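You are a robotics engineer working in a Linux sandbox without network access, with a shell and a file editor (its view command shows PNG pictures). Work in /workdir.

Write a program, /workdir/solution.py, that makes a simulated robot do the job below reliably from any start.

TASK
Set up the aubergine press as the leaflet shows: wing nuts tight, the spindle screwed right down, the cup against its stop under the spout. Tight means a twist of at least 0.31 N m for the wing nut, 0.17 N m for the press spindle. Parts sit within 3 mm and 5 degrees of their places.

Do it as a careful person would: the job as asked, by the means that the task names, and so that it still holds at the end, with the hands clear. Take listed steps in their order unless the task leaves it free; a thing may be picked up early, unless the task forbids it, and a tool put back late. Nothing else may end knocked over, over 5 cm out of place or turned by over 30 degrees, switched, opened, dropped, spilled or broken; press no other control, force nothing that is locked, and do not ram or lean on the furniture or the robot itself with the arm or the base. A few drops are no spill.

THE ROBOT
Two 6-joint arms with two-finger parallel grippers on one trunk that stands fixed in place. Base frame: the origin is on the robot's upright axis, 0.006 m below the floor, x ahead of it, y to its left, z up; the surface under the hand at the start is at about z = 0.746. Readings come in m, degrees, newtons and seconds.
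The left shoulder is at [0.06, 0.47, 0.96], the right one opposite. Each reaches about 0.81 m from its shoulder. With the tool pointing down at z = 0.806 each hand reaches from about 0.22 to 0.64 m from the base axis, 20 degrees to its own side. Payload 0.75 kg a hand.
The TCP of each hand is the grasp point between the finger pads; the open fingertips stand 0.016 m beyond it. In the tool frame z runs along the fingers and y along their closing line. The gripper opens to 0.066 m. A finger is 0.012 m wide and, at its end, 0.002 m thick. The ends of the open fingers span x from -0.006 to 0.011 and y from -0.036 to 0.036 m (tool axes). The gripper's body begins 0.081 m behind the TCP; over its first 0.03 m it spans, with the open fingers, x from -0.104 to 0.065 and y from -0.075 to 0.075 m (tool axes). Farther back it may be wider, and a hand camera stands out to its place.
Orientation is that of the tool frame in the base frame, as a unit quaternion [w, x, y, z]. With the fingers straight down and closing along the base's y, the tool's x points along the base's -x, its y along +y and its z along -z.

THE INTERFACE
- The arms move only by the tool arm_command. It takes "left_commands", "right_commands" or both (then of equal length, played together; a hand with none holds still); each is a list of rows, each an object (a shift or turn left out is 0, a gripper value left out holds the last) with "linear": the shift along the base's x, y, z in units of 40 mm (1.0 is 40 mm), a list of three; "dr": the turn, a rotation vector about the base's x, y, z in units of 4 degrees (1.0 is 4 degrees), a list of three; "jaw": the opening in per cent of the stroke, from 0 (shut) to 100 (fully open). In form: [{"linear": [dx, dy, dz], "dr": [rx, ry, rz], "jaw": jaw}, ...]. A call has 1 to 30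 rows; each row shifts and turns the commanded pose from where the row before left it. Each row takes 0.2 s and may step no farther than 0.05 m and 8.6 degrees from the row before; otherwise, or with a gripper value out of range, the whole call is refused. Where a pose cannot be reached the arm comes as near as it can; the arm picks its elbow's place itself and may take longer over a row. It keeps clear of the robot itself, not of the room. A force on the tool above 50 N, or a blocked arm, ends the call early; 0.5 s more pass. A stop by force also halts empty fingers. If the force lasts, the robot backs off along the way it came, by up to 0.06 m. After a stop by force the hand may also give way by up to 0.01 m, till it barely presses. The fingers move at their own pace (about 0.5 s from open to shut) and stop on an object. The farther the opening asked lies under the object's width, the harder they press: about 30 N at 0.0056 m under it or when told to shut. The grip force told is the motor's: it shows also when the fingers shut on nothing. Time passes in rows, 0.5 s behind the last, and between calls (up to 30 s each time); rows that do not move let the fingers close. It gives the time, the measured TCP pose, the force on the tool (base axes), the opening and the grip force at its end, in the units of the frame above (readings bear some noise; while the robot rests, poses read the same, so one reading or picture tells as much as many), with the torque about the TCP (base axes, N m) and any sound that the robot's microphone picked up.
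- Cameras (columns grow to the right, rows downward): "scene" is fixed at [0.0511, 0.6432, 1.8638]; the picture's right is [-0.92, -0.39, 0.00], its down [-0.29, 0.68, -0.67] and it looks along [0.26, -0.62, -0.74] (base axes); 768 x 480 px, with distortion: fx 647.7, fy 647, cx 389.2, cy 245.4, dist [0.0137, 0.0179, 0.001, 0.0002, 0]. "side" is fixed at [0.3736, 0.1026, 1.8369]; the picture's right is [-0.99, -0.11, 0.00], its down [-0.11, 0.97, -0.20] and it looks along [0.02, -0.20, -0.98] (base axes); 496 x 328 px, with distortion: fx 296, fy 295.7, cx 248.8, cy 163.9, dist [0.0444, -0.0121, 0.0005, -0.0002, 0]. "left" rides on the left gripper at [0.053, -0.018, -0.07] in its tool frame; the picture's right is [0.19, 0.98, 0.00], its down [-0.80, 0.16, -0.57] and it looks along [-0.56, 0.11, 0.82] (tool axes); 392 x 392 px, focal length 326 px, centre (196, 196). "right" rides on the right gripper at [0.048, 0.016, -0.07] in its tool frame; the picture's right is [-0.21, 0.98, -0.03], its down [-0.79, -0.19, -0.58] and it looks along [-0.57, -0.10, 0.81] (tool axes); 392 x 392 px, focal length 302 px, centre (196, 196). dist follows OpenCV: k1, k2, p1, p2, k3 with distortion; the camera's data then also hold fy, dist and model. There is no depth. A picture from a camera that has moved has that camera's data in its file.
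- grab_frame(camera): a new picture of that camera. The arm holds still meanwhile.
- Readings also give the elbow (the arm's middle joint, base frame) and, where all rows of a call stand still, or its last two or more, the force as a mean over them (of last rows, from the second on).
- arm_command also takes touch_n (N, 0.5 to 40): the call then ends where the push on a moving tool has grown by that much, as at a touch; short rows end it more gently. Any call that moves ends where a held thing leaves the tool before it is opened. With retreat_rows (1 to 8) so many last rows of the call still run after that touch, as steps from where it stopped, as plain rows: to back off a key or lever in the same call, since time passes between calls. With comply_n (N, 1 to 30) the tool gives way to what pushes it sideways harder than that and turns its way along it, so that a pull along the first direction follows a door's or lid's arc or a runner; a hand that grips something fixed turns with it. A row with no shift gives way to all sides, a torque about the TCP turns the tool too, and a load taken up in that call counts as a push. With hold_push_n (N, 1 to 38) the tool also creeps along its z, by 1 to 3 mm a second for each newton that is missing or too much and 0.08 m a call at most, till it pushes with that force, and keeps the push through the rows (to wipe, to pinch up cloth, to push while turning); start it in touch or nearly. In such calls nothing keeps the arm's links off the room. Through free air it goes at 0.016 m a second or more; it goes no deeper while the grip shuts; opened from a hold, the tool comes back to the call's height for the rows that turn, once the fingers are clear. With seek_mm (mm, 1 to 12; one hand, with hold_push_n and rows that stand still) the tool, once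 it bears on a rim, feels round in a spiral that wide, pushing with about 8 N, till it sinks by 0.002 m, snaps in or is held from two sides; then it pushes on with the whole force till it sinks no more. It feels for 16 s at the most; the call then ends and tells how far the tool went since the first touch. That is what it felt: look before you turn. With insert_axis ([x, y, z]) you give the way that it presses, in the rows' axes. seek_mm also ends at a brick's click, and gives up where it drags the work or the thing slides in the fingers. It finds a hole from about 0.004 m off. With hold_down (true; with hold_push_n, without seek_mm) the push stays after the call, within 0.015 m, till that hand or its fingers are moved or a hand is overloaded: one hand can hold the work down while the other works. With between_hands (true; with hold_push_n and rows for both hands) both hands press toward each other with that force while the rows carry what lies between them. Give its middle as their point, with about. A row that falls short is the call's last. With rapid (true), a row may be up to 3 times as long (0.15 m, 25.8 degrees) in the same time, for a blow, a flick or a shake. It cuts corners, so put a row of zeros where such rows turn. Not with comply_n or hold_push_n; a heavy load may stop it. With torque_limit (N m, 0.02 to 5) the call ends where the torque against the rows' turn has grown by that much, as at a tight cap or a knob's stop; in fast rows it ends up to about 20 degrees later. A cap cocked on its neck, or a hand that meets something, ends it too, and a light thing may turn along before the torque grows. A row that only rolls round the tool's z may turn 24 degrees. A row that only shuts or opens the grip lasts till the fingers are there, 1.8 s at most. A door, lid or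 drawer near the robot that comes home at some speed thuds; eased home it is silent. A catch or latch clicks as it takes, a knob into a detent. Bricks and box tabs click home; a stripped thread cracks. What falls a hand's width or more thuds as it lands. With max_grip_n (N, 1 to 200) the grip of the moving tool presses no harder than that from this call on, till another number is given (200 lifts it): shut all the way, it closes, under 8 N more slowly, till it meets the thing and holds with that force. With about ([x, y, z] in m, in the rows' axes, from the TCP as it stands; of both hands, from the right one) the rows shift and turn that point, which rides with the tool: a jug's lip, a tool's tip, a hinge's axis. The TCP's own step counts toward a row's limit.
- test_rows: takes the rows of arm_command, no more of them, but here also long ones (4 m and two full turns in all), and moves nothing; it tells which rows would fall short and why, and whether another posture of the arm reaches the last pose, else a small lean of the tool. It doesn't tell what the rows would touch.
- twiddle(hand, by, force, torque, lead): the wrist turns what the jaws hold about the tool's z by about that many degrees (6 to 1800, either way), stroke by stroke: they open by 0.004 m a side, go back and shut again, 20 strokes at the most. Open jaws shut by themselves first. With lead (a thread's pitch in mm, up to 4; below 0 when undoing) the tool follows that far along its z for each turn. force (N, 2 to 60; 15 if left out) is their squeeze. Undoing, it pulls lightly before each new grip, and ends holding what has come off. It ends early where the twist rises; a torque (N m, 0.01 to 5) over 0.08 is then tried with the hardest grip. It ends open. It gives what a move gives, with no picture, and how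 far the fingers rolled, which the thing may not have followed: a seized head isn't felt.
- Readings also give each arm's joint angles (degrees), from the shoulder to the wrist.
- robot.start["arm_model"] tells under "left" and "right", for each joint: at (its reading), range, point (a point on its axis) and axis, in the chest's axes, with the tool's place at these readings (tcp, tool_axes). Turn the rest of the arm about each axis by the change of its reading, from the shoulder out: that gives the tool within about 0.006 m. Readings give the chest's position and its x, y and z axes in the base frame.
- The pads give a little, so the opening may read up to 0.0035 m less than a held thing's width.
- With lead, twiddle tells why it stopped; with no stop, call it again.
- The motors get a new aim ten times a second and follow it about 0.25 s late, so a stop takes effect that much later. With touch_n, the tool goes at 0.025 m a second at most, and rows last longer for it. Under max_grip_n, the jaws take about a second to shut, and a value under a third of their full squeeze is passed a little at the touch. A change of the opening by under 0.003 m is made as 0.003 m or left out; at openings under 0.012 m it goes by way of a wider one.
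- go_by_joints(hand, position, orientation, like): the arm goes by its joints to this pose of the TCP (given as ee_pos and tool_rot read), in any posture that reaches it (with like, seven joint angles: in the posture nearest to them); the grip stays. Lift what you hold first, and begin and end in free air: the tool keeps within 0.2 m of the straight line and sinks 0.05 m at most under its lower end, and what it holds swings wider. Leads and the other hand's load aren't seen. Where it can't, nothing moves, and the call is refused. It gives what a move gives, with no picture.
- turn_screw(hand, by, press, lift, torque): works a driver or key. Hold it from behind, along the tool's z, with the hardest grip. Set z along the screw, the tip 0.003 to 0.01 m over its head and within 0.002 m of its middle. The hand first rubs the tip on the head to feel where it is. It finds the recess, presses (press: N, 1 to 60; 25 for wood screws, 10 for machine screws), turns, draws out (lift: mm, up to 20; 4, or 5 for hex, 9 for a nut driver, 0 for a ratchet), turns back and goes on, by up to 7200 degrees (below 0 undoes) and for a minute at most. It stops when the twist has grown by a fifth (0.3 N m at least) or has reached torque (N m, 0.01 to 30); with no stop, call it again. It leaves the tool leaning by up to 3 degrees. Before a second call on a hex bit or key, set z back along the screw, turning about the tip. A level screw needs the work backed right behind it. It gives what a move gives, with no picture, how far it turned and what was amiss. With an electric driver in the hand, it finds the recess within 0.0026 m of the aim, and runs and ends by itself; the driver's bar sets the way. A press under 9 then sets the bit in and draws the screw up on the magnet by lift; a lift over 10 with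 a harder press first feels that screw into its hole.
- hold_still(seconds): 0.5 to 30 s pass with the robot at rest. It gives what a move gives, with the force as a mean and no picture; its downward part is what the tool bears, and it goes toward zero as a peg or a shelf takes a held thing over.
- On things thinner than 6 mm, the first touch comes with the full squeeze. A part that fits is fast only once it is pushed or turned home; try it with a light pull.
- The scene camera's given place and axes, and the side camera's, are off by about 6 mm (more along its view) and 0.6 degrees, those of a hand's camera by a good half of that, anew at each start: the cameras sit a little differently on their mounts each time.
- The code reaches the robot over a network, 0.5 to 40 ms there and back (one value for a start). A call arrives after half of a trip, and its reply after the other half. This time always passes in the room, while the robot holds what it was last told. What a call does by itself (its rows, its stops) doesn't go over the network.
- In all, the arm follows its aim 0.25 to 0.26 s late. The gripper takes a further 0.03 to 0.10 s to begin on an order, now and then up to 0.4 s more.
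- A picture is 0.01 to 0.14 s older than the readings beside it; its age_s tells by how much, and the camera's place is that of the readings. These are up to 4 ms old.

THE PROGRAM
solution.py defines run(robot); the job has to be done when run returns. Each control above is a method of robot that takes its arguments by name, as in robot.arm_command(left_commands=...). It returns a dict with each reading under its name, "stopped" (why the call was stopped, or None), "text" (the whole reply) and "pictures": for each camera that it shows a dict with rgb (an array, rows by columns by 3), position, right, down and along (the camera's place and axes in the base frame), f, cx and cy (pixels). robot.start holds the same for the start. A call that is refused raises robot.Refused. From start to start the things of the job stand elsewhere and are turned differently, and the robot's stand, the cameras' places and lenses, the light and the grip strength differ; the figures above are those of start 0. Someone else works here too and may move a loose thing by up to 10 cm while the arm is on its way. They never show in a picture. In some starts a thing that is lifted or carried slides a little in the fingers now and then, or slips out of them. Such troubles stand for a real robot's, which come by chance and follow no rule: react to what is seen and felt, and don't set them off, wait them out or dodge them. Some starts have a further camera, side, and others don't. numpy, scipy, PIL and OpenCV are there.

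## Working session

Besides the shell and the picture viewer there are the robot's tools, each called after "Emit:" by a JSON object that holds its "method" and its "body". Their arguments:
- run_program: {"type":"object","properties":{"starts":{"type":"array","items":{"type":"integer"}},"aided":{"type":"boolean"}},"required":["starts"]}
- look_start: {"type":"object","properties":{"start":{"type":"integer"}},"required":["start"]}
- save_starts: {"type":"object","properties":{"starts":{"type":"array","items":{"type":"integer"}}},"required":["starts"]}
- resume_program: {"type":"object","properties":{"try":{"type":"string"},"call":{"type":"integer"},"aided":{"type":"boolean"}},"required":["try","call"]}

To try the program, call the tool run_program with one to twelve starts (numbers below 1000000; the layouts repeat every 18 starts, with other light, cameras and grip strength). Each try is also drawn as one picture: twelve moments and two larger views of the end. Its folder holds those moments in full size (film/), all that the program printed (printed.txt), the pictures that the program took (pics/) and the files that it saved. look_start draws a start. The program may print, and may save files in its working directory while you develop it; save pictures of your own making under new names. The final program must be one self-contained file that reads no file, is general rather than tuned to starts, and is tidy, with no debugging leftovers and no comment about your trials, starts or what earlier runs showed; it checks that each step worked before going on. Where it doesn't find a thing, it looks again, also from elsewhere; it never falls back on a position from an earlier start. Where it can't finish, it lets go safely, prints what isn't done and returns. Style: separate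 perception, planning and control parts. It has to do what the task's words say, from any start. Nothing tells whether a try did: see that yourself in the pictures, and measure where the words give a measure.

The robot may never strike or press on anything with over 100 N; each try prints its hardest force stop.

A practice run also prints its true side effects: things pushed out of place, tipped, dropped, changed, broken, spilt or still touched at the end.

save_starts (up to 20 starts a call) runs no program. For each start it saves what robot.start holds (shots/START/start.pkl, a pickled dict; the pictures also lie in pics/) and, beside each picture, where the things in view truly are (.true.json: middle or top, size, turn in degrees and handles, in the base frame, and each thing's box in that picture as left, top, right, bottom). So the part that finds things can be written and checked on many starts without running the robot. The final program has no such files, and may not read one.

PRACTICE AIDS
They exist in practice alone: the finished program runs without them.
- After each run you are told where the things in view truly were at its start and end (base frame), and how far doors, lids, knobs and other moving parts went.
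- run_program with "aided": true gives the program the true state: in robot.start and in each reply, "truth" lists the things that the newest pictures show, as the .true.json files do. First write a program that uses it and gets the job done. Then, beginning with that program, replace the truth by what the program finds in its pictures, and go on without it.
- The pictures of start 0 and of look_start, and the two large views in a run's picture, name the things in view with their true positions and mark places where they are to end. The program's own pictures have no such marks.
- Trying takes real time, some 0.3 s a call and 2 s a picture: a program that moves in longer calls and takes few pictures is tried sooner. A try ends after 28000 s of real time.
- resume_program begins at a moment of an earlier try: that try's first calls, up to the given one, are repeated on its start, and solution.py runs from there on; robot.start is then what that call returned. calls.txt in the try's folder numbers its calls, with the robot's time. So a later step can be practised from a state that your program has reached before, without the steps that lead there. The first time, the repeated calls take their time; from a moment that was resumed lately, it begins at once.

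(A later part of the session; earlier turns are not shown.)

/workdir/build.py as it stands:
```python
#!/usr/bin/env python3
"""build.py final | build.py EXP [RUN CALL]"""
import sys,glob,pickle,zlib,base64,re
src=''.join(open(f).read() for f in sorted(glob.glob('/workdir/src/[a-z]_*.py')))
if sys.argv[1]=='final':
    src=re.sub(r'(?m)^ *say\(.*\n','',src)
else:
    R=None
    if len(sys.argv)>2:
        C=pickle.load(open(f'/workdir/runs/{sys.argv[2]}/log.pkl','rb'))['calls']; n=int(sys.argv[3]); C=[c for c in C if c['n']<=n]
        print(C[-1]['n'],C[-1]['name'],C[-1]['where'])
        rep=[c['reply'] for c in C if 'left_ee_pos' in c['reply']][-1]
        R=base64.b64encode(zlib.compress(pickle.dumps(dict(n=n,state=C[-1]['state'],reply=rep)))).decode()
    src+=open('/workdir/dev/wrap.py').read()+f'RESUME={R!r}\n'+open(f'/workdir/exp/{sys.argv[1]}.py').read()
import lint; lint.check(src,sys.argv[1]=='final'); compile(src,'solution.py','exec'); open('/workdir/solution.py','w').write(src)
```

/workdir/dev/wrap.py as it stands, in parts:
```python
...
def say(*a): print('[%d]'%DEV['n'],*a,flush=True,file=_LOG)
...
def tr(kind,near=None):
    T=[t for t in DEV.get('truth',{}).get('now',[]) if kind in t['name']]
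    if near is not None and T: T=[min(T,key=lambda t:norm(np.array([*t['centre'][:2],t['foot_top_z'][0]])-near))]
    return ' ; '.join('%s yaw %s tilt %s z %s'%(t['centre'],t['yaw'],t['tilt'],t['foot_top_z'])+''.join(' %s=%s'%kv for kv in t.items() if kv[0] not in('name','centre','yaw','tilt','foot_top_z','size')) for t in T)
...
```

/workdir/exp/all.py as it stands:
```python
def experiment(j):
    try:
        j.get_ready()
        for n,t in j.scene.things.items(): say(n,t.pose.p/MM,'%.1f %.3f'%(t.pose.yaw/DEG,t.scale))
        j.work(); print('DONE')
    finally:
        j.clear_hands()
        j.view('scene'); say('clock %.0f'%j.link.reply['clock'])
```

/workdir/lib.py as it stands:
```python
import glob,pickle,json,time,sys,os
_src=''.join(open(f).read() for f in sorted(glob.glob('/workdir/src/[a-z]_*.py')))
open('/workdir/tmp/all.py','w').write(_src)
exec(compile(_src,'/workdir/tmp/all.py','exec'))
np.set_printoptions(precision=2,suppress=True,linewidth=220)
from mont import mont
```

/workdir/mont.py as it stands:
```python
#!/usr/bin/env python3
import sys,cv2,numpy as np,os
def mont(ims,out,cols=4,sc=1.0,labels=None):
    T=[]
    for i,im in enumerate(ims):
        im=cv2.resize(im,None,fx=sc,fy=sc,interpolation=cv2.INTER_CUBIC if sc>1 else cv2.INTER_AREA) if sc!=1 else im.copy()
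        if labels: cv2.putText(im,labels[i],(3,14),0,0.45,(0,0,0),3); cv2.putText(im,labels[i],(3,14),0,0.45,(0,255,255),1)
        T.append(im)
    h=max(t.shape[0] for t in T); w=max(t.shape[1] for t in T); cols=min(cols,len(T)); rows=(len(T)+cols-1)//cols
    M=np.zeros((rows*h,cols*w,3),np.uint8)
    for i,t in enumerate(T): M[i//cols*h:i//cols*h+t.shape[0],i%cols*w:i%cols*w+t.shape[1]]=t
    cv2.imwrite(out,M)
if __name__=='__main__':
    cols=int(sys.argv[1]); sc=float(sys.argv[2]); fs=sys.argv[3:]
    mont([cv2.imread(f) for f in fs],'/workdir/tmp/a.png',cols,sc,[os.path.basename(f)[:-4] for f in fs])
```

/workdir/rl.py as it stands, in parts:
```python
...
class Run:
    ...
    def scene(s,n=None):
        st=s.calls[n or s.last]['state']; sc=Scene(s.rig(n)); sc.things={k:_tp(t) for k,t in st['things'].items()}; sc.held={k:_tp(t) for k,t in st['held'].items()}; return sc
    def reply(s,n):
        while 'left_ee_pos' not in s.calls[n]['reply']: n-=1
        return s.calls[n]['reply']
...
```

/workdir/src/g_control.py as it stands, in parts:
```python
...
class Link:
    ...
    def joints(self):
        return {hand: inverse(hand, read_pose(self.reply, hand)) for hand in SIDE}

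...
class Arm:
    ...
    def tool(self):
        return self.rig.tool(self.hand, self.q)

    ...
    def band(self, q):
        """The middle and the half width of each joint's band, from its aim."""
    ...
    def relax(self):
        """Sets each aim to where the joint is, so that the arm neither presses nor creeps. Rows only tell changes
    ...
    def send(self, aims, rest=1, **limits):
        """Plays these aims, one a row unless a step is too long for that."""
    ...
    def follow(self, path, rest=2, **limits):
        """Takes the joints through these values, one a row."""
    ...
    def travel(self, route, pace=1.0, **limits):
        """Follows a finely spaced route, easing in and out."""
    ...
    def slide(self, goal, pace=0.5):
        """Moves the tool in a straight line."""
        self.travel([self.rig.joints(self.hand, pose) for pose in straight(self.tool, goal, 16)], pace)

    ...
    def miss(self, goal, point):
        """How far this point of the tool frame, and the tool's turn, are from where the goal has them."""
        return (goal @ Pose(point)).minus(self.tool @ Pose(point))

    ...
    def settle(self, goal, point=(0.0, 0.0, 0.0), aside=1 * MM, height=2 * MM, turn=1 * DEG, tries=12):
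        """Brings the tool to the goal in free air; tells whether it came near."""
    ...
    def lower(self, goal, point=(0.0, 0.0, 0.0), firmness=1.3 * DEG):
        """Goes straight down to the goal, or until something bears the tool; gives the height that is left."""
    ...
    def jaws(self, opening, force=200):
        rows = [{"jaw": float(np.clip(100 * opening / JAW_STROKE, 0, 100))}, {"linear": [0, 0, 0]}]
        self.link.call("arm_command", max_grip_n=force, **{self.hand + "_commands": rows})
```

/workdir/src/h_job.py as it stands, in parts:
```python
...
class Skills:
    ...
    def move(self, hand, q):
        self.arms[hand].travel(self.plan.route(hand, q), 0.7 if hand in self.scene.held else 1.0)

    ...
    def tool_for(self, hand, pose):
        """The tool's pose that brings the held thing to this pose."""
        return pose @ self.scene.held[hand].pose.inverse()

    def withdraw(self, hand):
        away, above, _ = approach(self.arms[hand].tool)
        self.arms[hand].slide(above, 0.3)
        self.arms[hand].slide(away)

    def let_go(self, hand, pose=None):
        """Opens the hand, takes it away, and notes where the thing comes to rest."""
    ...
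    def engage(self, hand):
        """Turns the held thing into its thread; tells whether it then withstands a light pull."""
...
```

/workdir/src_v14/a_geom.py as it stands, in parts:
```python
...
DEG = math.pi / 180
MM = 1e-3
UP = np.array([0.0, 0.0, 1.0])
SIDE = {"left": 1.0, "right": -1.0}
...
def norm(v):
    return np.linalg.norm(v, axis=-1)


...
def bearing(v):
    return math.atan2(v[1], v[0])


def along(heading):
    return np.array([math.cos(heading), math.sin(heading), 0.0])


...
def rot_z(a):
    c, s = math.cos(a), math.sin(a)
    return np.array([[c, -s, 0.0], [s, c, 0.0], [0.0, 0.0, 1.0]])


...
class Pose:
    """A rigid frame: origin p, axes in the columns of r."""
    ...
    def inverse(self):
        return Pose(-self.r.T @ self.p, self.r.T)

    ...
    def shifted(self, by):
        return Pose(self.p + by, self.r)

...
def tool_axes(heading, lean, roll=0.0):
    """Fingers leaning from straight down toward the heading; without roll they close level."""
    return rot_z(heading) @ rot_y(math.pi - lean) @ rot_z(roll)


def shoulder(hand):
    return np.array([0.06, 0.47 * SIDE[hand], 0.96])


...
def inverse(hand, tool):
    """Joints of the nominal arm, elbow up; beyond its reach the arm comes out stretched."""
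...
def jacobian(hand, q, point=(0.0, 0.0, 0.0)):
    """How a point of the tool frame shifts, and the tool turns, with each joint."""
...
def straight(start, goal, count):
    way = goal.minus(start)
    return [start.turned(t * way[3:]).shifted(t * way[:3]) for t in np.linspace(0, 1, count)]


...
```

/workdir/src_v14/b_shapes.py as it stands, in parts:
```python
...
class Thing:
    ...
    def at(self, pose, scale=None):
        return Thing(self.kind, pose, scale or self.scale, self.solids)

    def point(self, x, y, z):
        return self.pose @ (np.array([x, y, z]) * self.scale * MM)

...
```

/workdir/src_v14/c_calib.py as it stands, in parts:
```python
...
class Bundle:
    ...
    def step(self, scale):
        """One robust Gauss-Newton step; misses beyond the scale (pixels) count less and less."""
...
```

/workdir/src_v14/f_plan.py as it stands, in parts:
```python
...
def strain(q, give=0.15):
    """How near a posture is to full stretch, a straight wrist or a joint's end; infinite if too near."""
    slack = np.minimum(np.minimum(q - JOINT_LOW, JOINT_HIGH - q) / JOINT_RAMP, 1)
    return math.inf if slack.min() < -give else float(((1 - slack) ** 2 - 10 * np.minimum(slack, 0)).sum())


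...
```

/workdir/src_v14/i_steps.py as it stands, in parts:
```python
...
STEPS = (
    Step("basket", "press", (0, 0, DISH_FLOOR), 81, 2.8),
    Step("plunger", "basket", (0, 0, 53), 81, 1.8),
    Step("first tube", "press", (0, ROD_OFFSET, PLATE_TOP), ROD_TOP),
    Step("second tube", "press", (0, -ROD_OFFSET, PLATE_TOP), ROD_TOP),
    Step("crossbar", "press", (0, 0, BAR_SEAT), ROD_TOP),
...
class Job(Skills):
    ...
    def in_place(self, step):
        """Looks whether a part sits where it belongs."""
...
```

```bash
cd /workdir && cat rl.py | head -60; cat tmp/tq.py; cat lg.sh; ls runs; cat runs/016_start12/say.txt | tail -32
```

```text
"""run-log loader"""
from lib import *
def _tp(t): return Thing(t[0],Pose(t[1],t[2]),t[3])
class Run:
    def __init__(s,d):
        s.d=d=sorted(glob.glob(f'/workdir/runs/{d}'))[-1]; L=pickle.load(open(d+'/log.pkl','rb'))
        s.calls={c['n']:c for c in L['calls']}; s.fits=L['fits']; s.vi=L['views']; s.last=max(s.calls); s._v={}
        fs=[f for f in sorted(glob.glob(d+'/pics/*.png'),key=lambda f:int(os.path.basename(f).split('_')[0])) if not os.path.basename(f).startswith('000')]
        ns=[n for n,c in s.calls.items() if c['name']=='grab_frame']; s.files=dict(zip(ns[::-1],fs[::-1]))
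    def rig(s,n=None):
        st=s.calls[n or s.last]['state']; r=Rig({'pictures':{}}); r.mounts={k:Pose(*m) for k,m in st['mounts'].items()}; r.errors={k:e.copy() for k,e in st['errors'].items()}; r.table=st['table']; return r
    def scene(s,n=None):
        st=s.calls[n or s.last]['state']; sc=Scene(s.rig(n)); sc.things={k:_tp(t) for k,t in st['things'].items()}; sc.held={k:_tp(t) for k,t in st['held'].items()}; return sc
    def reply(s,n):
        while 'left_ee_pos' not in s.calls[n]['reply']: n-=1
        return s.calls[n]['reply']
    def q(s,n,h): return inverse(h,read_pose(s.reply(n),h))
    def planner(s,n):
        sc=s.scene(n); p=Planner(sc.rig,sc); p.note_arms({h:s.q(n,h) for h in SIDE},{h:s.reply(n)[h+'_opening'] for h in SIDE}); return p
    def view(s,n,rig=None):
        name,j,o=s.vi[n]; pic={**s.calls[n]['reply']['pictures'][name],'rgb':cv2.imread(s.files[n])[...,::-1]}
        v=(rig or s.rig()).view(name,pic,j,o); v.n=n; return v
    def views(s,a=0,b=10**9,rig=None): rig=rig or s.rig(); return [s.view(n,rig) for n in sorted(s.vi) if a<=n<=b]
    def truth(s,n,name=None):
        T=s.calls[n]['reply'].get('truth') or []
        return [t for t in T if name is None or name in t['name']]
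    def show(s,ns,cols=4,sc=1.0,out='tmp/a.png'): mont([cv2.imread(s.files[n]) for n in ns if n in s.files],out,cols,sc,[str(n) for n in ns if n in s.files])
def crop(v,things,size=400,centre=None,rad=None,raw=False,dots=True,others=()):
    if centre is None:
        p=things[0].surface(); px=v.project(p); ok=v.contains(px,0); px=px[ok] if ok.any() else v.centre[None]+[[-190,-190],[190,190]]; lo,hi=px.min(0),px.max(0); c=(lo+hi)/2; h=(hi-lo).max()*0.6+6
    else: c=v.project(centre); h=rad*v.f/v.pose.local(centre)[2]
    k=size/2/h; M=np.array([[k,0,size/2-k*c[0]],[0,k,size/2-k*c[1]]])
    im=cv2.warpAffine(v.rgb[...,::-1],M,(size,size),flags=cv2.INTER_CUBIC)
    im=(255*np.clip(im*(0.8/np.percentile(v.rgb.max(-1),90)),0,1)**0.75).astype(np.uint8); out=[im.copy()] if raw else []
    for th in things if dots else []:
        p,_=th.outline(v.pose.p)
        for o in list(things)+list(others):
            if o is not th and len(p): p=p[~o.hides(v.pose.p,p)]
        for q in v.project(p)*k+M[:,2]:
            if abs(q).max()<2000: cv2.circle(im,tuple((q*8).round().astype(int)),9,(0,255,0) if th is things[0] else (255,0,255),-1,cv2.LINE_AA,3)
    cv2.putText(im,'%s %s'%(getattr(v,'n',''),v.name),(3,14),0,0.45,(0,255,255),1)
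    return out+[im]
def showfits(R,ids,size=320,cols=4,raw=False,full=False):
    ims=[]
    for i in ids:
        f=R.fits[i]; rig=R.rig(f['n']); th=_tp(f['thing'])
        for n in f['views']:
            v=R.view(n,rig); t=th.at(rig.tool(f['hand'],v.joints[f['hand']])@th.pose) if f['hand'] else th
            o=crop(v,[t],size,raw=raw,others=[_tp(o) for o in f['others']],**(dict(centre=v.pose@[0,0,1],rad=196/v.f) if full else {})); cv2.putText(o[-1],'#%d q%.2f'%(i,f['quality']),(3,30),0,0.45,(0,255,255),1); ims+=o
    mont(ims,'tmp/a.png',cols)
from rl import *
import sys
np.set_printoptions(precision=2,suppress=True,linewidth=220)
def rows(R,a=0,b=10**9):
    for n in sorted(R.calls):
        c=R.calls[n]; r=c['reply']
        if not a<=n<=b or c['name']=='grab_frame' or 'screw_down' not in c['where'] or 'reach' in c['where']: continue
        h=[h for h in SIDE if h+'_commands' in c['args'] or c['args'].get('hand')==h][0]
        q=R.q(n,h); tool=R.rig().tool(h,q); w=np.array([*r[h+'_force'],*r[h+'_ft_torque']]); J=jacobian(h,q)
        T=[t for t in R.truth(n) if 'nut' in t['name'] or 'spindle' in t['name']]
        t=min(T,key=lambda t:norm(np.array(t['centre'])-tool.p)) if T else None
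        yield dict(n=n,h=h,where=c['where'].split('screw_down>')[1],head=bearing(tool.r[:,1])/DEG-90,tau=J.T@w,w=w,t=t,op=r[h+'_opening']/MM,q=q,lean=180-tool.tilt/DEG,roll=-forward(h,q).r[:,2]@w[3:],stop=r['stopped'],J=J,tool=tool)
if __name__=='__main__':
    R=Run(sys.argv[1])
    for x in rows(R,int(sys.argv[2]),int(sys.argv[3])):
        if 'nudge' in x['where']: continue
        print(x['n'],x['where'][:10],'hd %.0f'%x['head'],'yaw',x['t'] and x['t']['yaw'],'Tz %.2f roll %.2f'%(x['w'][5],x['roll']),x['tau'][3:5],'op %.1f'%x['op'],(x['stop'] or '')[25:45])
#!/bin/bash
# lg.sh RUN FROMPATTERN [TOPATTERN]
sed -n "/$2/,/${3:-real time}/p" runs/$1/say.txt | grep "^\[" | sed 's/experiment>work>assemble>//; s/; the commanded pose is now the measured one//; s/(the readings are from after the stop)//; s/stopped in //; s/  */ /g'
002_start14
003_start0
004_start0
004_start1
004_start2
004_start7
005_start0
005_start1
006_start0
007_start0
007_start3
008_start1
008_start13
008_start14
008_start3
009_start1
010_start1
011_start1
013_start0
013_start10
013_start13
013_start15
013_start2
013_start3
013_start4
013_start5
013_start7
013_start9
014_start0
014_start10
014_start11
014_start12
014_start16
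014_start17
014_start4
014_start5
014_start6
014_start8
014_start9
015_start12
016_start12
[503] settled [ -0.14  -0.72 -11.03] [0.575, 0.023, 0.942] yaw -38.0 tilt 1 z [0.931, 0.952]
[508] -1.0560396985380613 [0.575, 0.022, 0.93] yaw -48.0 tilt 0 z [0.919, 0.94]
[510] engage -40 risen 0.4 [0.575, 0.022, 0.93] yaw -88.0 tilt 0 z [0.919, 0.94] ; [0.636, 0.302, 0.752] yaw -158.0 tilt 0 z [0.741, 0.762] 0.0154
[511] True
[521]   fit#0 press  [519, 521] q0.79 n241 d [ 0.79 -0.11  0.09] [0.   0.   0.04]
[521]   fit#1 nut  [519, 521] q0.75 n269 d [ 0.62 -0.25 -1.3 ] [ -0.65   0.81 -10.29]
[521] CHECK first nut [-0.11 -0.15 -1.39] tilt 1.0 [0.575, 0.022, 0.93] yaw -88.0 tilt 0 z [0.919, 0.94]
[521] True
[522] [array([40.8 , 41.75, 61.42, -0.86, 27.59,  0.41]), array([40.18, 38.43, 67.45,  0.24, 24.89, -1.01]), array([41.22, 35.77, 72.23, -1.49, 22.76,  1.23]), array([42.98, 36.06, 71.74, -4.66, 23.01,  5.3 ]), array([43.76, 39.05, 66.38, -5.68, 25.42,  6.67]), array([42.89, 42.15, 60.73, -4.04, 27.92,  4.58])]
[526] stir 58 r 12.7 z 17.9 at -60 [0.575, 0.022, 0.93] yaw -96.0 tilt 0 z [0.919, 0.94] [ 23. -17.  -0.]
[527] stir 106 r 9.4 z 17.5 at -165 [0.575, 0.022, 0.929] yaw -142.0 tilt 0 z [0.919, 0.94] [ 18. -14.   0.]
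[528] stir 88 r 17.3 z 12.8 at -253 [0.575, 0.022, 0.929] yaw -142.0 tilt 0 z [0.919, 0.94] [-17.  14.  -1.]
[529] stir 82 r 17.9 z 12.1 at 25 [0.575, 0.022, 0.929] yaw -177.0 tilt 0 z [0.919, 0.94] [-18.  17.  -0.]
[530] stir 50 r 15.9 z 13.2 at -25 [0.575, 0.022, 0.929] yaw 129.0 tilt 0 z [0.919, 0.94] [14. -9. -3.]
[531] stir 58 r 8.0 z 18.3 at -83 [0.575, 0.022, 0.929] yaw 88.0 tilt 0 z [0.918, 0.94] [ 21. -16.   0.]
[532] stir 91 r 16.5 z 15.7 at -173 [0.575, 0.022, 0.929] yaw 83.0 tilt 0 z [0.918, 0.939] [ 17. -17.  -1.]
[533] stir 85 r 14.6 z 11.0 at -259 [0.575, 0.022, 0.929] yaw 66.0 tilt 0 z [0.918, 0.939] [-17.  12.  -1.]
[534] stir 82 r 18.3 z 11.1 at 19 [0.575, 0.022, 0.929] yaw 0.0 tilt 0 z [0.918, 0.939] [-19.  18.  -2.]
[535] stir 50 r 14.5 z 15.1 at -31 [0.575, 0.022, 0.929] yaw -58.0 tilt 0 z [0.918, 0.939] [ 25. -16.  -2.]
[536] stir 71 r 8.9 z 21.0 at -102 [0.575, 0.022, 0.928] yaw -97.0 tilt 0 z [0.918, 0.939] [ 19. -13.   2.]
[537] stir 88 r 15.4 z 14.7 at -189 [0.575, 0.022, 0.928] yaw -97.0 tilt 0 z [0.918, 0.939] [ 17. -17.  -0.]
[538] stir 87 r 16.8 z 11.5 at 84 [0.575, 0.022, 0.928] yaw -126.0 tilt 0 z [0.918, 0.939] [-18.  14.  -1.]
[539] stir 79 r 18.3 z 11.7 at 4 [0.575, 0.022, 0.928] yaw 165.0 tilt 0 z [0.918, 0.939] [-19.  19.  -2.]
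[540] stir 42 r 13.1 z 16.0 at -37 [0.575, 0.022, 0.928] yaw 113.0 tilt 0 z [0.917, 0.938] [ 24. -16.  -1.]
[543] turned 1115.6127711829354 [0.575, 0.022, 0.928] yaw 112.0 tilt 0 z [0.917, 0.938]
[543] real time 71 s, cpu 1 s
```

```bash
cd /workdir && cat > tmp/kp2.py <<'E'
from rl import *
np.set_printoptions(precision=3,suppress=True,linewidth=200)
for run in ('016_start12','014_start6','014_start0','014_start10'):
    R=Run(run)
    for h in SIDE:
        X=[];Y=[];last=None
        for n in sorted(R.calls):
            c=R.calls[n]; r=c['reply']
            if c['name']!='arm_command' or h+'_commands' not in c['args'] or r['stopped']: 
                if c['name']!='grab_frame': last=None
                continue
            q=R.q(n,h); aim=c['state']['arms'][h]['aim']; w=np.array([*r[h+'_force'],*r[h+'_ft_torque']])
            cur=(q,(aim-q)/DEG,jacobian(h,q).T@w)
            if last and abs(q-last[0]).max()<8*DEG: X.append(cur[1]-last[1]); Y.append(cur[2]-last[2])
            last=cur
        if len(X)<10: continue
        X=np.array(X);Y=np.array(Y)
        k=(X*Y).sum(0)/(X*X).sum(0); k2=(Y*Y).sum(0)/(X*Y).sum(0)
        print(run,h,len(X),'give deg/Nm',-1/k,-1/k2,'res',(Y-k*X).std(0),'sx',X.std(0))
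E
./py tmp/kp2.py
```

```text
016_start12 left 23 give deg/Nm [  0.473   1.618   0.395 505.304  -1.01   71.527] [ 0.277  0.262  0.077  0.012 -0.021  1.401] res [0.841 2.331 5.082 0.218 3.571 0.068] sx [0.482 1.665 0.991 0.546 0.531 0.683]
014_start6 left 513 give deg/Nm [ 0.294  4.913  0.881  2.393 -0.776 22.246] [ 0.033  0.042  0.063  0.349 -0.037  1.956] res [1.755 2.418 4.104 0.347 3.098 0.061] sx [0.183 1.083 1.013 0.343 0.546 0.422]
014_start6 right 562 give deg/Nm [ 0.241  1.546  0.433  6.031 -0.445 42.815] [ 0.022  0.127  0.07   0.205 -0.048  1.058] res [2.241 2.192 3.338 0.398 2.954 0.071] sx [0.169 0.967 0.635 0.453 0.47  0.482]
014_start0 left 69 give deg/Nm [534.657   0.803   0.845  21.489 -16.031 257.718] [ 0.004  0.366  0.085  0.302 -0.018  1.65 ] res [0.952 1.904 2.342 0.273 1.642 0.047] sx [1.321 1.401 0.662 0.7   0.873 0.981]
014_start0 right 307 give deg/Nm [ 0.347  1.257  0.931  7.379 -2.221 72.351] [ 0.029  0.238  0.048  0.172 -0.019  0.975] res [1.425 1.954 3.202 0.282 2.553 0.07 ] sx [0.149 1.154 0.708 0.324 0.536 0.594]
014_start10 left 310 give deg/Nm [ 0.365  1.1    0.363  3.399 -0.832 67.703] [ 0.018  0.152  0.038  0.211 -0.014  0.557] res [2.175 2.425 4.026 0.389 3.309 0.076] sx [0.179 1.037 0.512 0.34  0.382 0.466]
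014_start10 right 244 give deg/Nm [   0.486    0.841    1.094    3.128   -3.266 -357.259] [ 0.012  0.152  0.027  0.122 -0.006 -0.089] res [2.055 2.502 3.674 0.475 2.833 0.069] sx [0.155 0.957 0.667 0.3   0.404 0.388]
```

```bash
cd /workdir && cat > exp/s2.py <<'E'
FINGER_END=np.array([3,0,16])*MM; CORNER=np.array([-2,0,16])*MM
def flick(nut,lean,head,angle,pt=FINGER_END,r=17.5,z=15):
    axes=tool_axes(head+0.22*(angle-100*DEG),lean)
    return Pose(nut.pose.p+nut.scale*MM*(r*along(head+angle)+z*UP)-axes@pt,axes)
def rundown(j,h,name):
    a=j.arms[h]; things=j.scene.things; nut=things[name]; head=bearing(nut.pose.p-shoulder(h))
    def cost(l): return max(strain(j.rig.joints(h,flick(nut,l*DEG,head,t*DEG).shifted(u*MM*UP))) for t in (240,180,120,60,20) for u in (20,-8))+1.5*l*DEG
    lean=min(range(24,62,2),key=cost); say('lean',lean,[(l,round(cost(l),2)) for l in range(24,62,2)]); lean*=DEG
    def where(pt=FINGER_END):
        p=(a.tool@pt-nut.pose.p)/nut.scale/MM; return (bearing(p)-head+45*DEG)%(2*math.pi)-45*DEG,norm(p[:2]),p[2]
    def show(tag,pt=FINGER_END):
        w=where(pt); say(tag,'a %.0f r %.1f z %.1f'%(w[0]/DEG,w[1],w[2]),tr('nut',nut.pose.p),np.round(j.link.reply[h+'_force']),'defl',(a.aim+a.band(a.q)[0]-a.q)/DEG)
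    a.jaws(0.0); say('head',head/DEG)
    start=min((nut.pose.yaw-head-20*DEG)%math.pi+65*DEG,240*DEG)
    j.move(h,j.rig.joints(h,flick(nut,lean,head,start).shifted(0.022*UP)))
    for s in range(20):
        a.relax(); a.slide(flick(nut,lean,head,start),0.5); a.settle(flick(nut,lean,head,start),FINGER_END,2*MM,2*MM,3*DEG,4); show('STROKE %d'%s)
        ang=where()[0]; bears=False
        while ang>45*DEG and not bears:
            to=max(ang-55*DEG,28*DEG)
            try: a.follow([j.rig.joints(h,flick(nut,lean,head,t)) for t in np.linspace(ang,to,5)[1:]],1)
            except Halted as e: say(e)
            now=where()[0]; bears=now-to>0.55*(ang-to); ang=now; show('  to %.0f'%(to/DEG))
        nut=nut.at(nut.pose.shifted(-max(start-25*DEG-ang,0)/2/math.pi*1.25*MM*nut.scale*UP))
        if bears:
            ang=where(CORNER)[0]; pose=lambda t: flick(nut,lean,head,t,CORNER,17.5,15.5)
            a.relax(); a.slide(pose(ang+22*DEG),0.3); a.settle(pose(ang+18*DEG),CORNER,1*MM,1.5*MM,3*DEG,8); a.relax(); show(' ready',CORNER)
            for f in (4,8,12,16,20,24,28,28):
                t=where(CORNER)[0]; q=j.rig.joints(h,pose(t)); F=f*along(head+t-97*DEG)
                tau=jacobian(h,q,CORNER)[:3].T@F; mid,half=a.band(q)
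                try: a.send([q-mid+np.array([0.3,0.43,0.15,0.7,0.7,0.7])*DEG*tau+np.clip(tau/0.5,-1,1)*half*[1,0,0,1,1,0]],2)
                except Halted as e: say(e)
                show('  push %d'%f,CORNER); say('        tau',tau,'read',-jacobian(h,a.q,CORNER)[:3].T@j.link.reply[h+'_force'])
                if ang-where(CORNER)[0]>35*DEG: break
            else:
                a.relax(); j.withdraw(h); show('done'); return
            a.relax(); ang=where()[0]
        start=min((ang-40*DEG)%math.pi+65*DEG,245*DEG) if ang>45*DEG else ang+205*DEG
        up=0.022*UP
        a.travel([j.rig.joints(h,p) for p in straight(a.tool,a.tool.shifted(up),8)+straight(a.tool.shifted(up),flick(nut,lean,head,start).shifted(up),16)])
        show('  over')
def experiment(j):
    h='left'; a=j.arms[h]; a.load=0; things=j.scene.things; step=STEPS[5]
    a.relax()
    held=j.scene.held[h]; point=held.pose.p
    pose=Pose(things['press'].point(*step.point),rot_z((a.tool@held.pose).yaw)); goal=j.tool_for(h,pose)
    a.slide(goal.shifted(16*MM*UP),0.3); a.relax()
    a.settle(goal.shifted(12*MM*UP),point,aside=1*MM,height=4*MM)
    say('settled',a.miss(goal,point)[:3]/MM,tr('nut',pose.p))
    say(a.lower(goal.shifted(-10*MM*UP),point)/MM-10,tr('nut',pose.p))
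    say(j.engage(h))
    j.let_go(h,Pose(pose.p,rot_z((a.tool@held.pose).yaw)))
    say(j.in_place(step))
    rundown(j,h,'first nut')
E
python3 build.py s2 014_start12 497
```

```text
497 arm_command experiment>work>assemble>bring>insert>measure>park>move>travel>follow
ATTR? {'_replace', 'pt', 'detectAndCompute'}
```

Emit:
{"method": "resume_program", "body": {"try": "014_start12", "call": 497, "aided": true}}

```text
start 12: the program ran to its end; ended at 1367 s after 238 calls; force stops 0; side effects: none; picture: runs/017_start12/film.png
truly, at the start (base frame, m): press basket middle [0.491, 0.196, 0.778], turned -65.0 degrees; wooden plunger middle [0.702, 0.18, 0.762], turned -96.0 degrees; spacer tube middle [0.571, -0.245, 0.843], turned -167.0 degrees; spacer tube middle [0.576, -0.282, 0.843], turned 90.0 degrees; crossbar middle [0.382, -0.374, 0.749], turned -109.0 degrees; drip cup middle [0.576, 0.215, 0.76], turned -67.0 degrees; wing nut middle [0.497, 0.328, 0.752], turned -96.0 degrees; wing nut middle [0.636, 0.302, 0.752], turned -158.0 degrees; press spindle middle [0.615, -0.358, 0.79], turned 150.0 degrees; peg block middle [0.601, -0.305, 0.766], turned -75.0 degrees
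truly, at the end (base frame, m): press basket middle [0.563, -0.061, 0.845], turned -131.0 degrees; wooden plunger middle [0.562, -0.062, 0.877], turned -83.0 degrees; spacer tube middle [0.552, -0.142, 0.828], turned -155.0 degrees; spacer tube middle [0.575, 0.022, 0.828], turned 114.0 degrees; crossbar middle [0.563, -0.059, 0.908], turned 82.0 degrees; drip cup middle [0.576, 0.215, 0.76], turned -67.0 degrees; wing nut middle [0.575, 0.022, 0.923], turned 130.0 degrees; wing nut middle [0.636, 0.302, 0.752], turned -158.0 degrees; press spindle middle [0.615, -0.358, 0.79], turned 150.0 degrees; press leaflet middle [0.846, -0.174, 0.876], turned -89.0 degrees; peg block middle [0.601, -0.305, 0.766], turned -75.0 degrees
```

```bash
cd /workdir && cut -c1-220 runs/017_start12/say.txt | sed 's/\[0.575, 0.02., 0.9..\] //; s/tilt 0 //' | sed -n '8,34p'; echo ...; cut -c1-220 runs/017_start12/say.txt | sed 's/\[0.575, 0.02., 0.9..\] //; s/tilt 0 //' | tail -42; grep -c ready runs/017_start12/say.txt
```

```text
[520] True
[520] lean 44 [(24, inf), (26, inf), (28, inf), (30, inf), (32, inf), (34, inf), (36, inf), (38, 1.77), (40, 1.47), (42, 1.31), (44, 1.24), (46, 1.38), (48, 1.62), (50, 1.91), (52, 2.27), (54, 3.9), (56, inf), (58, inf),
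[521] head -41.280171721652884
[524] STROKE 0 a 188 r 17.2 z 14.1 [0.575, 0.022, 0.93] yaw -78.0 z [0.919, 0.94] [ 2. -1.  5.] defl [ 0.15  1.16  0.62 -0.2  -0.28 -0.07]
[525]   to 133 a 163 r 12.5 z 16.8 [0.575, 0.022, 0.93] yaw -84.0 z [0.919, 0.94] [-18.  13.   1.] defl [-0.75  1.5  -0.53 -0.57 -0.08  0.3 ]
[526]   to 108 a 108 r 18.1 z 14.2 yaw -135.0 z [0.919, 0.94] [-19.  16.  -3.] defl [-0.08  1.27 -0.45 -0.04  0.2  -0.01]
[527]   to 53 a 60 r 19.2 z 12.5 yaw -179.0 z [0.919, 0.94] [-22.  17.   0.] defl [ 0.11  1.45 -1.07 -0.3   0.62  0.31]
[528]   to 28 a 41 r 19.5 z 12.9 yaw 164.0 z [0.919, 0.94] [-20.  15.   0.] defl [ 0.18  1.43 -0.89  0.05  0.49  0.22]
[529]   over a 244 r 17.6 z 38.1 yaw 164.0 z [0.919, 0.94] [-17.  23.  -5.] defl [ 0.2   1.54 -0.98 -0.14  0.58  0.29]
[531] STROKE 1 a 244 r 17.6 z 14.0 yaw 164.0 z [0.919, 0.94] [ 4. -5.  6.] defl [-0.03  1.34  0.33 -0.05 -0.24 -0.1 ]
[532]   to 189 a 207 r 18.9 z 18.7 yaw 150.0 z [0.919, 0.94] [ 16. -22.  -1.] defl [-0.65 -1.03  0.34  0.5   0.01 -0.69]
[533]   to 152 a 181 r 15.6 z 21.2 yaw 122.0 z [0.919, 0.94] [ 14. -20.   1.] defl [-0.78 -0.71  0.2  -0.05  0.05 -0.23]
[534]   to 126 a 155 r 9.9 z 17.4 yaw 91.0 z [0.918, 0.94] [-19.  12.  -0.] defl [-0.89  1.34 -0.22 -0.07 -0.1  -0.35]
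[535]   to 100 a 131 r 6.4 z 16.9 yaw 77.0 z [0.918, 0.939] [-21.  13.   1.] defl [-1.14  1.76 -0.98  0.25  0.44 -0.65]
[546]  ready a 117 r 11.6 z 22.4 yaw 65.0 z [0.918, 0.939] [ 9. -7.  1.] defl [-0.07 -0.07  0.11  0.36 -0.   -0.3 ]
[547]   push 4 a 106 r 11.9 z 22.2 yaw 56.0 z [0.918, 0.939] [ 12. -14.   4.] defl [-0.76 -0.03  0.39 -0.01  0.19 -0.07]
[547]         tau [-0.87 -0.09 -0.85 -0.16 -0.54  0.  ] read [-2.02  3.01  5.88 -0.17  3.44  0.01]
[548]   push 8 a 101 r 12.6 z 22.9 yaw 53.0 z [0.918, 0.939] [-14.   7.  -2.] defl [-0.85  0.43 -0.65  0.55  0.31 -1.02]
[548]         tau [-0.78 -0.2  -1.77 -0.14 -1.18  0.  ] read [-2.39 -1.98 -4.43 -0.42 -2.57  0.01]
[549]   push 12 a 90 r 19.9 z 27.6 yaw 52.0 z [0.918, 0.939] [-13.  10.  -2.] defl [-0.14  0.75 -0.94  0.48  0.34 -0.85]
[549]         tau [-0.4  -0.31 -2.66 -0.07 -1.8   0.  ] read [-0.13 -1.67 -4.5  -0.04 -2.73  0.  ]
[550]   push 16 a 54 r 13.0 z 42.3 yaw 52.0 z [0.918, 0.939] [-8.  6.  1.] defl [ 0.08  1.24 -0.37 -0.27  0.5   0.26]
[550]         tau [ 1.49 -0.41 -3.47  0.28 -2.36 -0.  ] read [-0.45  0.47 -1.55 -0.05 -1.2   0.  ]
[552]   over a 94 r 18.0 z 36.3 yaw 52.0 z [0.918, 0.939] [-19.  15.  -2.] defl [-0.17  1.33 -0.93  0.05  0.7   0.08]
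[558] STROKE 2 a 91 r 18.0 z 22.3 yaw 42.0 z [0.918, 0.939] [-13.  11.   4.] defl [ 0.    1.74 -0.02  0.27  0.33 -0.31]
[559]   to 36 a 41 r 19.5 z 14.9 yaw -17.0 z [0.918, 0.939] [-7.  5.  1.] defl [ 0.08  1.12  0.02  0.03 -0.17 -0.21]
[560]   over a 240 r 18.5 z 29.9 yaw -17.0 z [0.918, 0.939] [-17.  23.  -3.] defl [ 0.11  0.85 -0.73 -0.18 -0.16  0.2 ]
...
[693]   to 193 a 208 r 18.0 z 18.3 yaw 148.0 z [0.914, 0.935] [ 14. -20.  -0.] defl [-0.53 -1.05  0.2   0.7   0.38 -0.95]
[694]   to 153 a 190 r 16.1 z 15.9 yaw 126.0 z [0.914, 0.935] [ 14. -21.   0.] defl [-0.91 -1.17  0.35 -0.35 -0.14  0.07]
[697]  ready a 208 r 17.3 z 14.1 yaw 124.0 z [0.914, 0.935] [-7.  8. -3.] defl [-0.01 -0.01  0.06 -0.17 -0.16  0.01]
[698]   push 4 a 182 r 16.5 z 13.0 yaw 123.0 z [0.914, 0.935] [ 6. -8. -1.] defl [-0.42 -0.29  0.44 -0.35 -0.15  0.12]
[698]         tau [-2.49  0.06  0.42 -0.36  0.65  0.01] read [-1.29 -0.06  2.08  0.08  1.79  0.01]
[699]   push 8 a 129 r 30.3 z 4.0 yaw 105.0 z [0.914, 0.935] [ 13. -14.  -3.] defl [-0.11 -1.09  0.45  0.03 -0.26 -0.05]
[699]         tau [-5.33  0.    0.02 -0.85  0.72  0.01] read [-1.51 -1.16  3.23  0.12  2.83  0.02]
[701]   over a 160 r 17.2 z 42.1 yaw 105.0 z [0.914, 0.935] [ 3. -3. -5.] defl [-0.06 -0.99 -0.71 -0.13  0.28 -0.14]
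[705] STROKE 17 a 166 r 17.3 z 18.2 yaw 99.0 z [0.914, 0.935] [-9. 10.  3.] defl [-0.07  1.56 -0.12 -0.19  0.28  0.05]
[706]   to 111 a 112 r 19.3 z 10.0 yaw 50.0 z [0.914, 0.935] [-18.  15.  -2.] defl [-0.05  1.01 -0.5   0.17 -0.01 -0.44]
[707]   to 57 a 66 r 20.4 z 10.8 yaw 7.0 z [0.914, 0.935] [-22.  16.  -2.] defl [ 0.03  1.26 -0.8   0.75  0.33 -0.65]
[708]   to 28 a 41 r 20.1 z 12.2 yaw -15.0 z [0.913, 0.935] [-23.  15.  -2.] defl [ 0.23  1.2  -0.53  0.12  0.22  0.08]
[709]   over a 242 r 16.8 z 36.2 yaw -15.0 z [0.913, 0.935] [-17.  23.  -3.] defl [ 0.19  1.43 -1.1   0.2   0.47 -0.04]
[711] STROKE 18 a 248 r 17.7 z 13.6 yaw -15.0 z [0.913, 0.935] [ 5. -7.  6.] defl [ 0.    1.12  0.75 -0.43 -0.32  0.53]
[712]   to 193 a 207 r 18.6 z 18.6 yaw -31.0 z [0.913, 0.934] [ 15. -21.  -0.] defl [-0.47 -0.98  0.25  0.2   0.17 -0.47]
[713]   to 152 a 180 r 16.1 z 15.6 yaw -67.0 z [0.913, 0.934] [ 15. -20.   0.] defl [-0.65 -1.14  0.29 -0.67 -0.14  0.43]
[714]   to 125 a 140 r 15.2 z 11.2 yaw -110.0 z [0.913, 0.934] [-19.  15.  -0.] defl [-0.46  1.41 -1.22 -0.13  0.33 -0.42]
[715]   to 85 a 88 r 18.9 z 13.9 yaw -154.0 z [0.913, 0.934] [-21.  17.  -3.] defl [-0.06  1.39 -0.68  0.27  0.23 -0.28]
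[716]   to 33 a 42 r 19.0 z 13.7 yaw 165.0 z [0.913, 0.934] [-22.  17.  -0.] defl [-0.05  1.6  -1.14  0.54  0.89 -0.47]
[717]   over a 250 r 18.2 z 37.3 yaw 164.0 z [0.913, 0.934] [-17.  24.  -5.] defl [ 0.05  1.03 -0.17  0.    0.04 -0.01]
[719] STROKE 19 a 249 r 18.1 z 14.0 yaw 164.0 z [0.913, 0.934] [ 4. -6.  6.] defl [-0.21  1.17  0.58  0.05 -0.28 -0.04]
[720]   to 194 a 207 r 19.4 z 18.5 yaw 150.0 z [0.913, 0.934] [ 15. -22.  -1.] defl [-0.53 -0.9   0.11  0.38  0.09 -0.49]
[721]   to 152 a 199 r 18.0 z 17.3 yaw 139.0 z [0.913, 0.934] [ 11. -20.  -0.] defl [-1.25 -0.89  0.11 -0.   -0.31 -0.33]
[724]  ready a 220 r 18.5 z 13.4 yaw 139.0 z [0.913, 0.934] [-10.  12.  -5.] defl [-0.06 -0.05  0.06  0.08 -0.31 -0.12]
[725]   push 4 a 200 r 15.0 z 13.4 yaw 138.0 z [0.913, 0.934] [ 11. -19.   2.] defl [-0.46 -0.28  0.48 -0.28  0.01  0.07]
[725]         tau [-2.22  0.08  0.57 -0.3   0.74  0.01] read [-4.17  2.1   5.49  0.2   4.22  0.03]
[726]   push 8 a 200 r 15.7 z 12.2 yaw 137.0 z [0.913, 0.934] [ 11. -26.   1.] defl [-1.83 -0.75  1.   -0.14  0.35  0.01]
[726]         tau [-5.19  0.09  0.63 -0.78  1.17  0.02] read [-7.96  1.43  6.25 -0.43  5.32  0.04]
[727]   push 12 a 198 r 15.4 z 12.4 yaw 135.0 z [0.913, 0.934] [ 11. -29.   2.] defl [-2.44 -0.62  0.89 -0.87  1.07  0.57]
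[727]         tau [-7.79  0.13  0.94 -1.17  1.74  0.02] read [-9.58  2.39  7.44 -0.53  6.1   0.05]
[728]   push 16 a 189 r 16.7 z 11.9 yaw 131.0 z [0.913, 0.934] [  6. -26.   1.] defl [-3.24 -0.5   0.7  -0.81  1.08  0.22]
[728]         tau [-10.48   0.15   1.12  -1.59   2.23   0.03] read [-10.58   1.2    5.52  -0.99   5.17   0.05]
[729]   push 20 a 188 r 17.1 z 11.7 yaw 131.0 z [0.913, 0.934] [  4. -32.   2.] defl [-4.35 -0.81  1.34 -1.54  0.26  0.71]
[729]         tau [-13.35   0.09   0.65  -2.09   2.25   0.04] read [-14.24   2.12   6.9   -1.48   6.29   0.06]
[730]   push 24 a 186 r 17.2 z 11.8 yaw 130.0 z [0.913, 0.934] [  6. -37.   2.] defl [-5.14 -0.64  0.91 -1.35  1.01  0.47]
[730]         tau [-16.03   0.1    0.75  -2.51   2.68   0.05] read [-15.75   2.12   7.71  -1.58   7.07   0.06]
[731]   push 28 a 184 r 18.3 z 11.8 yaw 130.0 z [0.913, 0.934] [  0. -36.   1.] defl [-6.08 -0.58  0.8  -1.2   0.88  0.21]
[731]         tau [-18.71   0.09   0.64  -2.94   2.95   0.05] read [-17.65   1.76   6.57  -2.05   6.61   0.07]
[732]   push 28 a 184 r 18.6 z 11.7 yaw 130.0 z [0.913, 0.934] [  1. -38.   0.] defl [-6.19 -0.47  0.36 -0.5   1.07 -0.1 ]
[732]         tau [-18.69   0.05   0.36  -2.96   2.74   0.05] read [-18.2    1.25   6.77  -2.07   6.96   0.07]
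[735] done a 197 r 55.0 z 71.0 yaw 130.0 z [0.913, 0.934] [-2.  4. -8.] defl [-0.03 -0.9  -0.89  0.32  0.56 -0.48]
[735] real time 284 s, cpu 2 s
7
```

```bash
cd /workdir && cat > exp/s3.py <<'E'
def experiment(j):
    h='right'; a=j.arms[h]; pt=np.array([8.5,0,16])*MM
    a.jaws(0.0)
    for turn,lean in ((0,45),(65,45),(0,30)):
        spot=np.array([0.42,-0.40,j.rig.table]); axes=tool_axes(bearing(spot-shoulder(h))+turn*DEG,lean*DEG)
        goal=Pose(spot-axes@pt,axes)
        j.move(h,j.rig.joints(h,goal.shifted(0.05*UP))); a.relax(); a.slide(goal.shifted(0.008*UP)); a.lower(goal.shifted(-0.02*UP),pt,0.8*DEG); a.relax()
        q=a.q; say('q',q/DEG,(a.tool@pt-spot)/MM)
        for f in (2,6,12,18,24,30,36):
            tau=jacobian(h,q,pt)[:3].T@(-f*UP); mid,half=a.band(q)
            try: a.send([q-mid+np.array([0.42,0.43,0.15,0.5,0.5,0.5])*DEG*tau+np.clip(tau/0.2,-1,1)*half],3)
            except Halted as e: say(e); break
            F=np.array(j.link.reply[h+'_force'])
            say(f,'F',F,'tip',(a.tool@pt-spot)/MM,'\n     defl',(a.aim+a.band(a.q)[0]-a.q)/DEG,'read',-jacobian(h,a.q,pt)[:3].T@F,'T',j.link.reply[h+'_ft_torque'])
        a.relax(); j.withdraw(h)
E
python3 build.py s3 014_start12 497
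```

```text
497 arm_command experiment>work>assemble>bring>insert>measure>park>move>travel>follow
ATTR? {'_replace', 'detectAndCompute', 'pt'}
```

Emit:
{"method": "resume_program", "body": {"try": "014_start12", "call": 497, "aided": true}}

```text
start 12: the program ran to its end; ended at 998 s after 4 calls; force stops 0; side effects: press nut is still touched; picture: runs/018_start12/film.png
truly, at the start (base frame, m): press basket middle [0.491, 0.196, 0.778], turned -65.0 degrees; wooden plunger middle [0.702, 0.18, 0.762], turned -96.0 degrees; spacer tube middle [0.571, -0.245, 0.843], turned -167.0 degrees; spacer tube middle [0.576, -0.282, 0.843], turned 90.0 degrees; crossbar middle [0.382, -0.374, 0.749], turned -109.0 degrees; drip cup middle [0.576, 0.215, 0.76], turned -67.0 degrees; wing nut middle [0.497, 0.328, 0.752], turned -96.0 degrees; wing nut middle [0.636, 0.302, 0.752], turned -158.0 degrees; press spindle middle [0.615, -0.358, 0.79], turned 150.0 degrees; peg block middle [0.601, -0.305, 0.766], turned -75.0 degrees
truly, at the end (base frame, m): press basket middle [0.563, -0.061, 0.845], turned -131.0 degrees; wooden plunger middle [0.562, -0.062, 0.877], turned -83.0 degrees; spacer tube middle [0.552, -0.142, 0.828], turned -155.0 degrees; spacer tube middle [0.575, 0.022, 0.828], turned 114.0 degrees; crossbar middle [0.564, -0.06, 0.908], turned 82.0 degrees; drip cup middle [0.576, 0.215, 0.76], turned -67.0 degrees; wing nut middle [0.58, 0.024, 0.946], turned -38.0 degrees; wing nut middle [0.636, 0.302, 0.752], turned -158.0 degrees; press spindle middle [0.615, -0.358, 0.79], turned 150.0 degrees; peg block middle [0.601, -0.305, 0.766], turned -75.0 degrees; press leaflet middle [0.846, -0.174, 0.876],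 turned -89.0 degrees
FAILED 501 Halted('the right arm was stopped: out of reach') move>travel>follow>send
```

```bash
cd /workdir && cat runs/018_start12/say.txt
```

```text
[501] Traceback (most recent call last):
  File "solution.py", line 2017, in run
    try: experiment(j)
         ~~~~~~~~~~^^^
  File "solution.py", line 2045, in experiment
    j.move(h,j.rig.joints(h,goal.shifted(0.05*UP))); a.relax(); a.slide(goal.shifted(0.008*UP)); a.lower(goal.shifted(-0.02*UP),pt,0.8*DEG); a.relax()
    ~~~~~~^^^^^^^^^^^^^^^^^^^^^^^^^^^^^^^^^^^^^^^^^
  File "solution.py", line 1525, in move
    self.arms[hand].travel(self.plan.route(hand, q), 0.7 if hand in self.scene.held else 1.0)
    ~~~~~~~~~~~~~~~~~~~~~~^^^^^^^^^^^^^^^^^^^^^^^^^^^^^^^^^^^^^^^^^^^^^^^^^^^^^^^^^^^^^^^^^^^
  File "solution.py", line 1426, in travel
    self.follow(np.column_stack([np.interp(marks, done, joint) for joint in route.T]), **limits)
    ~~~~~~~~~~~^^^^^^^^^^^^^^^^^^^^^^^^^^^^^^^^^^^^^^^^^^^^^^^^^^^^^^^^^^^^^^^^^^^^^^^^^^^^^^^^^
  File "solution.py", line 1417, in follow
    self.send(aims, rest, **limits)
    ~~~~~~~~~^^^^^^^^^^^^^^^^^^^^^^
  File "solution.py", line 1407, in send
    raise Halted(f"the {self.hand} arm was stopped: {reply['stopped'] or 'out of reach'}")
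<run_path>.Halted: the right arm was stopped: out of reach

[501] real time 13 s, cpu 0 s
```

```bash
cd /workdir && cat > tmp/t.py <<'E'
from lib import *
np.set_printoptions(precision=1,suppress=True,linewidth=200)
h='right'; pt=np.array([8.5,0,16])*MM
for spot in ([0.33,-0.12,0.742],[0.33,-0.03,0.742],[0.34,0.02,0.742]):
  spot=np.array(spot)
  for turn,lean in ((0,45),(65,45),(0,30),(80,35)):
    axes=tool_axes(bearing(spot-shoulder(h))+turn*DEG,lean*DEG); q=inverse(h,Pose(spot-axes@pt,axes)); print(spot,turn,lean,q/DEG,strain(q))
E
./py tmp/t.py
```

```text
[ 0.3 -0.1  0.7] 0 45 [  52.4   31.   131.5 -180.    27.5  180. ] inf
[ 0.3 -0.1  0.7] 65 45 [  33.1   40.   106.8   65.    50.9 -135.4] 0.0
[ 0.3 -0.1  0.7] 0 30 [  52.4   28.6  122.3 -180.     0.9  180. ] inf
[ 0.3 -0.1  0.7] 80 35 [  37.1   40.5   98.4   44.7   54.3 -126.3] 0.0
[ 0.3 -0.   0.7] 0 45 [ 58.5  36.8 114.9 180.   16.7 180. ] inf
[ 0.3 -0.   0.7] 65 45 [  42.2   48.3   87.3   59.1   54.5 -122. ] 0.0
[ 0.3 -0.   0.7] 0 30 [ 58.5  36.5 104.3   0.    9.1   0. ] inf
[ 0.3 -0.   0.7] 80 35 [  45.4   50.6   76.4   40.4   62.  -115.5] 0.0
[0.3 0.  0.7] 0 45 [  60.3   41.6  102.9  180.     9.5 -180. ] inf
[0.3 0.  0.7] 65 45 [  45.5   55.3   71.8   55.    58.2 -112.7] 0.0
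[0.3 0.  0.7] 0 30 [60.3 42.7 91.1  0.  16.3 -0. ] 0.8760683459844909
[0.3 0.  0.7] 80 35 [  48.3   59.7   57.4   37.8   69.2 -107.8] 0.007200125149696907
```

```bash
cd /workdir && sed -i 's/((0,45),(65,45),(0,30))/((0,27),(50,50),(85,40))/; s/\[0.42,-0.40,j.rig.table\]/[0.35,0.03,j.rig.table]/' exp/s3.py && python3 build.py s3 014_start12 497
```

```text
497 arm_command experiment>work>assemble>bring>insert>measure>park>move>travel>follow
ATTR? {'pt', 'detectAndCompute', '_replace'}
```

Emit:
{"method": "resume_program", "body": {"try": "014_start12", "call": 497, "aided": true}}

```text
start 12: the program ran to its end; ended at 1071 s after 57 calls; force stops 2, the hardest at 50 N; side effects: press nut is still touched; picture: runs/019_start12/film.png
truly, at the start (base frame, m): press basket middle [0.491, 0.196, 0.778], turned -65.0 degrees; wooden plunger middle [0.702, 0.18, 0.762], turned -96.0 degrees; spacer tube middle [0.571, -0.245, 0.843], turned -167.0 degrees; spacer tube middle [0.576, -0.282, 0.843], turned 90.0 degrees; crossbar middle [0.382, -0.374, 0.749], turned -109.0 degrees; drip cup middle [0.576, 0.215, 0.76], turned -67.0 degrees; wing nut middle [0.497, 0.328, 0.752], turned -96.0 degrees; wing nut middle [0.636, 0.302, 0.752], turned -158.0 degrees; press spindle middle [0.615, -0.358, 0.79], turned 150.0 degrees; peg block middle [0.601, -0.305, 0.766], turned -75.0 degrees
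truly, at the end (base frame, m): press basket middle [0.563, -0.061, 0.845], turned -131.0 degrees; wooden plunger middle [0.562, -0.062, 0.877], turned -83.0 degrees; spacer tube middle [0.552, -0.142, 0.828], turned -155.0 degrees; spacer tube middle [0.575, 0.022, 0.828], turned 114.0 degrees; crossbar middle [0.564, -0.06, 0.908], turned 82.0 degrees; drip cup middle [0.576, 0.215, 0.76], turned -67.0 degrees; wing nut middle [0.579, 0.024, 0.945], turned -38.0 degrees; wing nut middle [0.636, 0.302, 0.752], turned -158.0 degrees; press spindle middle [0.615, -0.358, 0.79], turned 150.0 degrees; press leaflet middle [0.846, -0.174, 0.876], turned -89.0 degrees; peg block middle [0.601, -0.305, 0.766], turned -75.0 degrees
```

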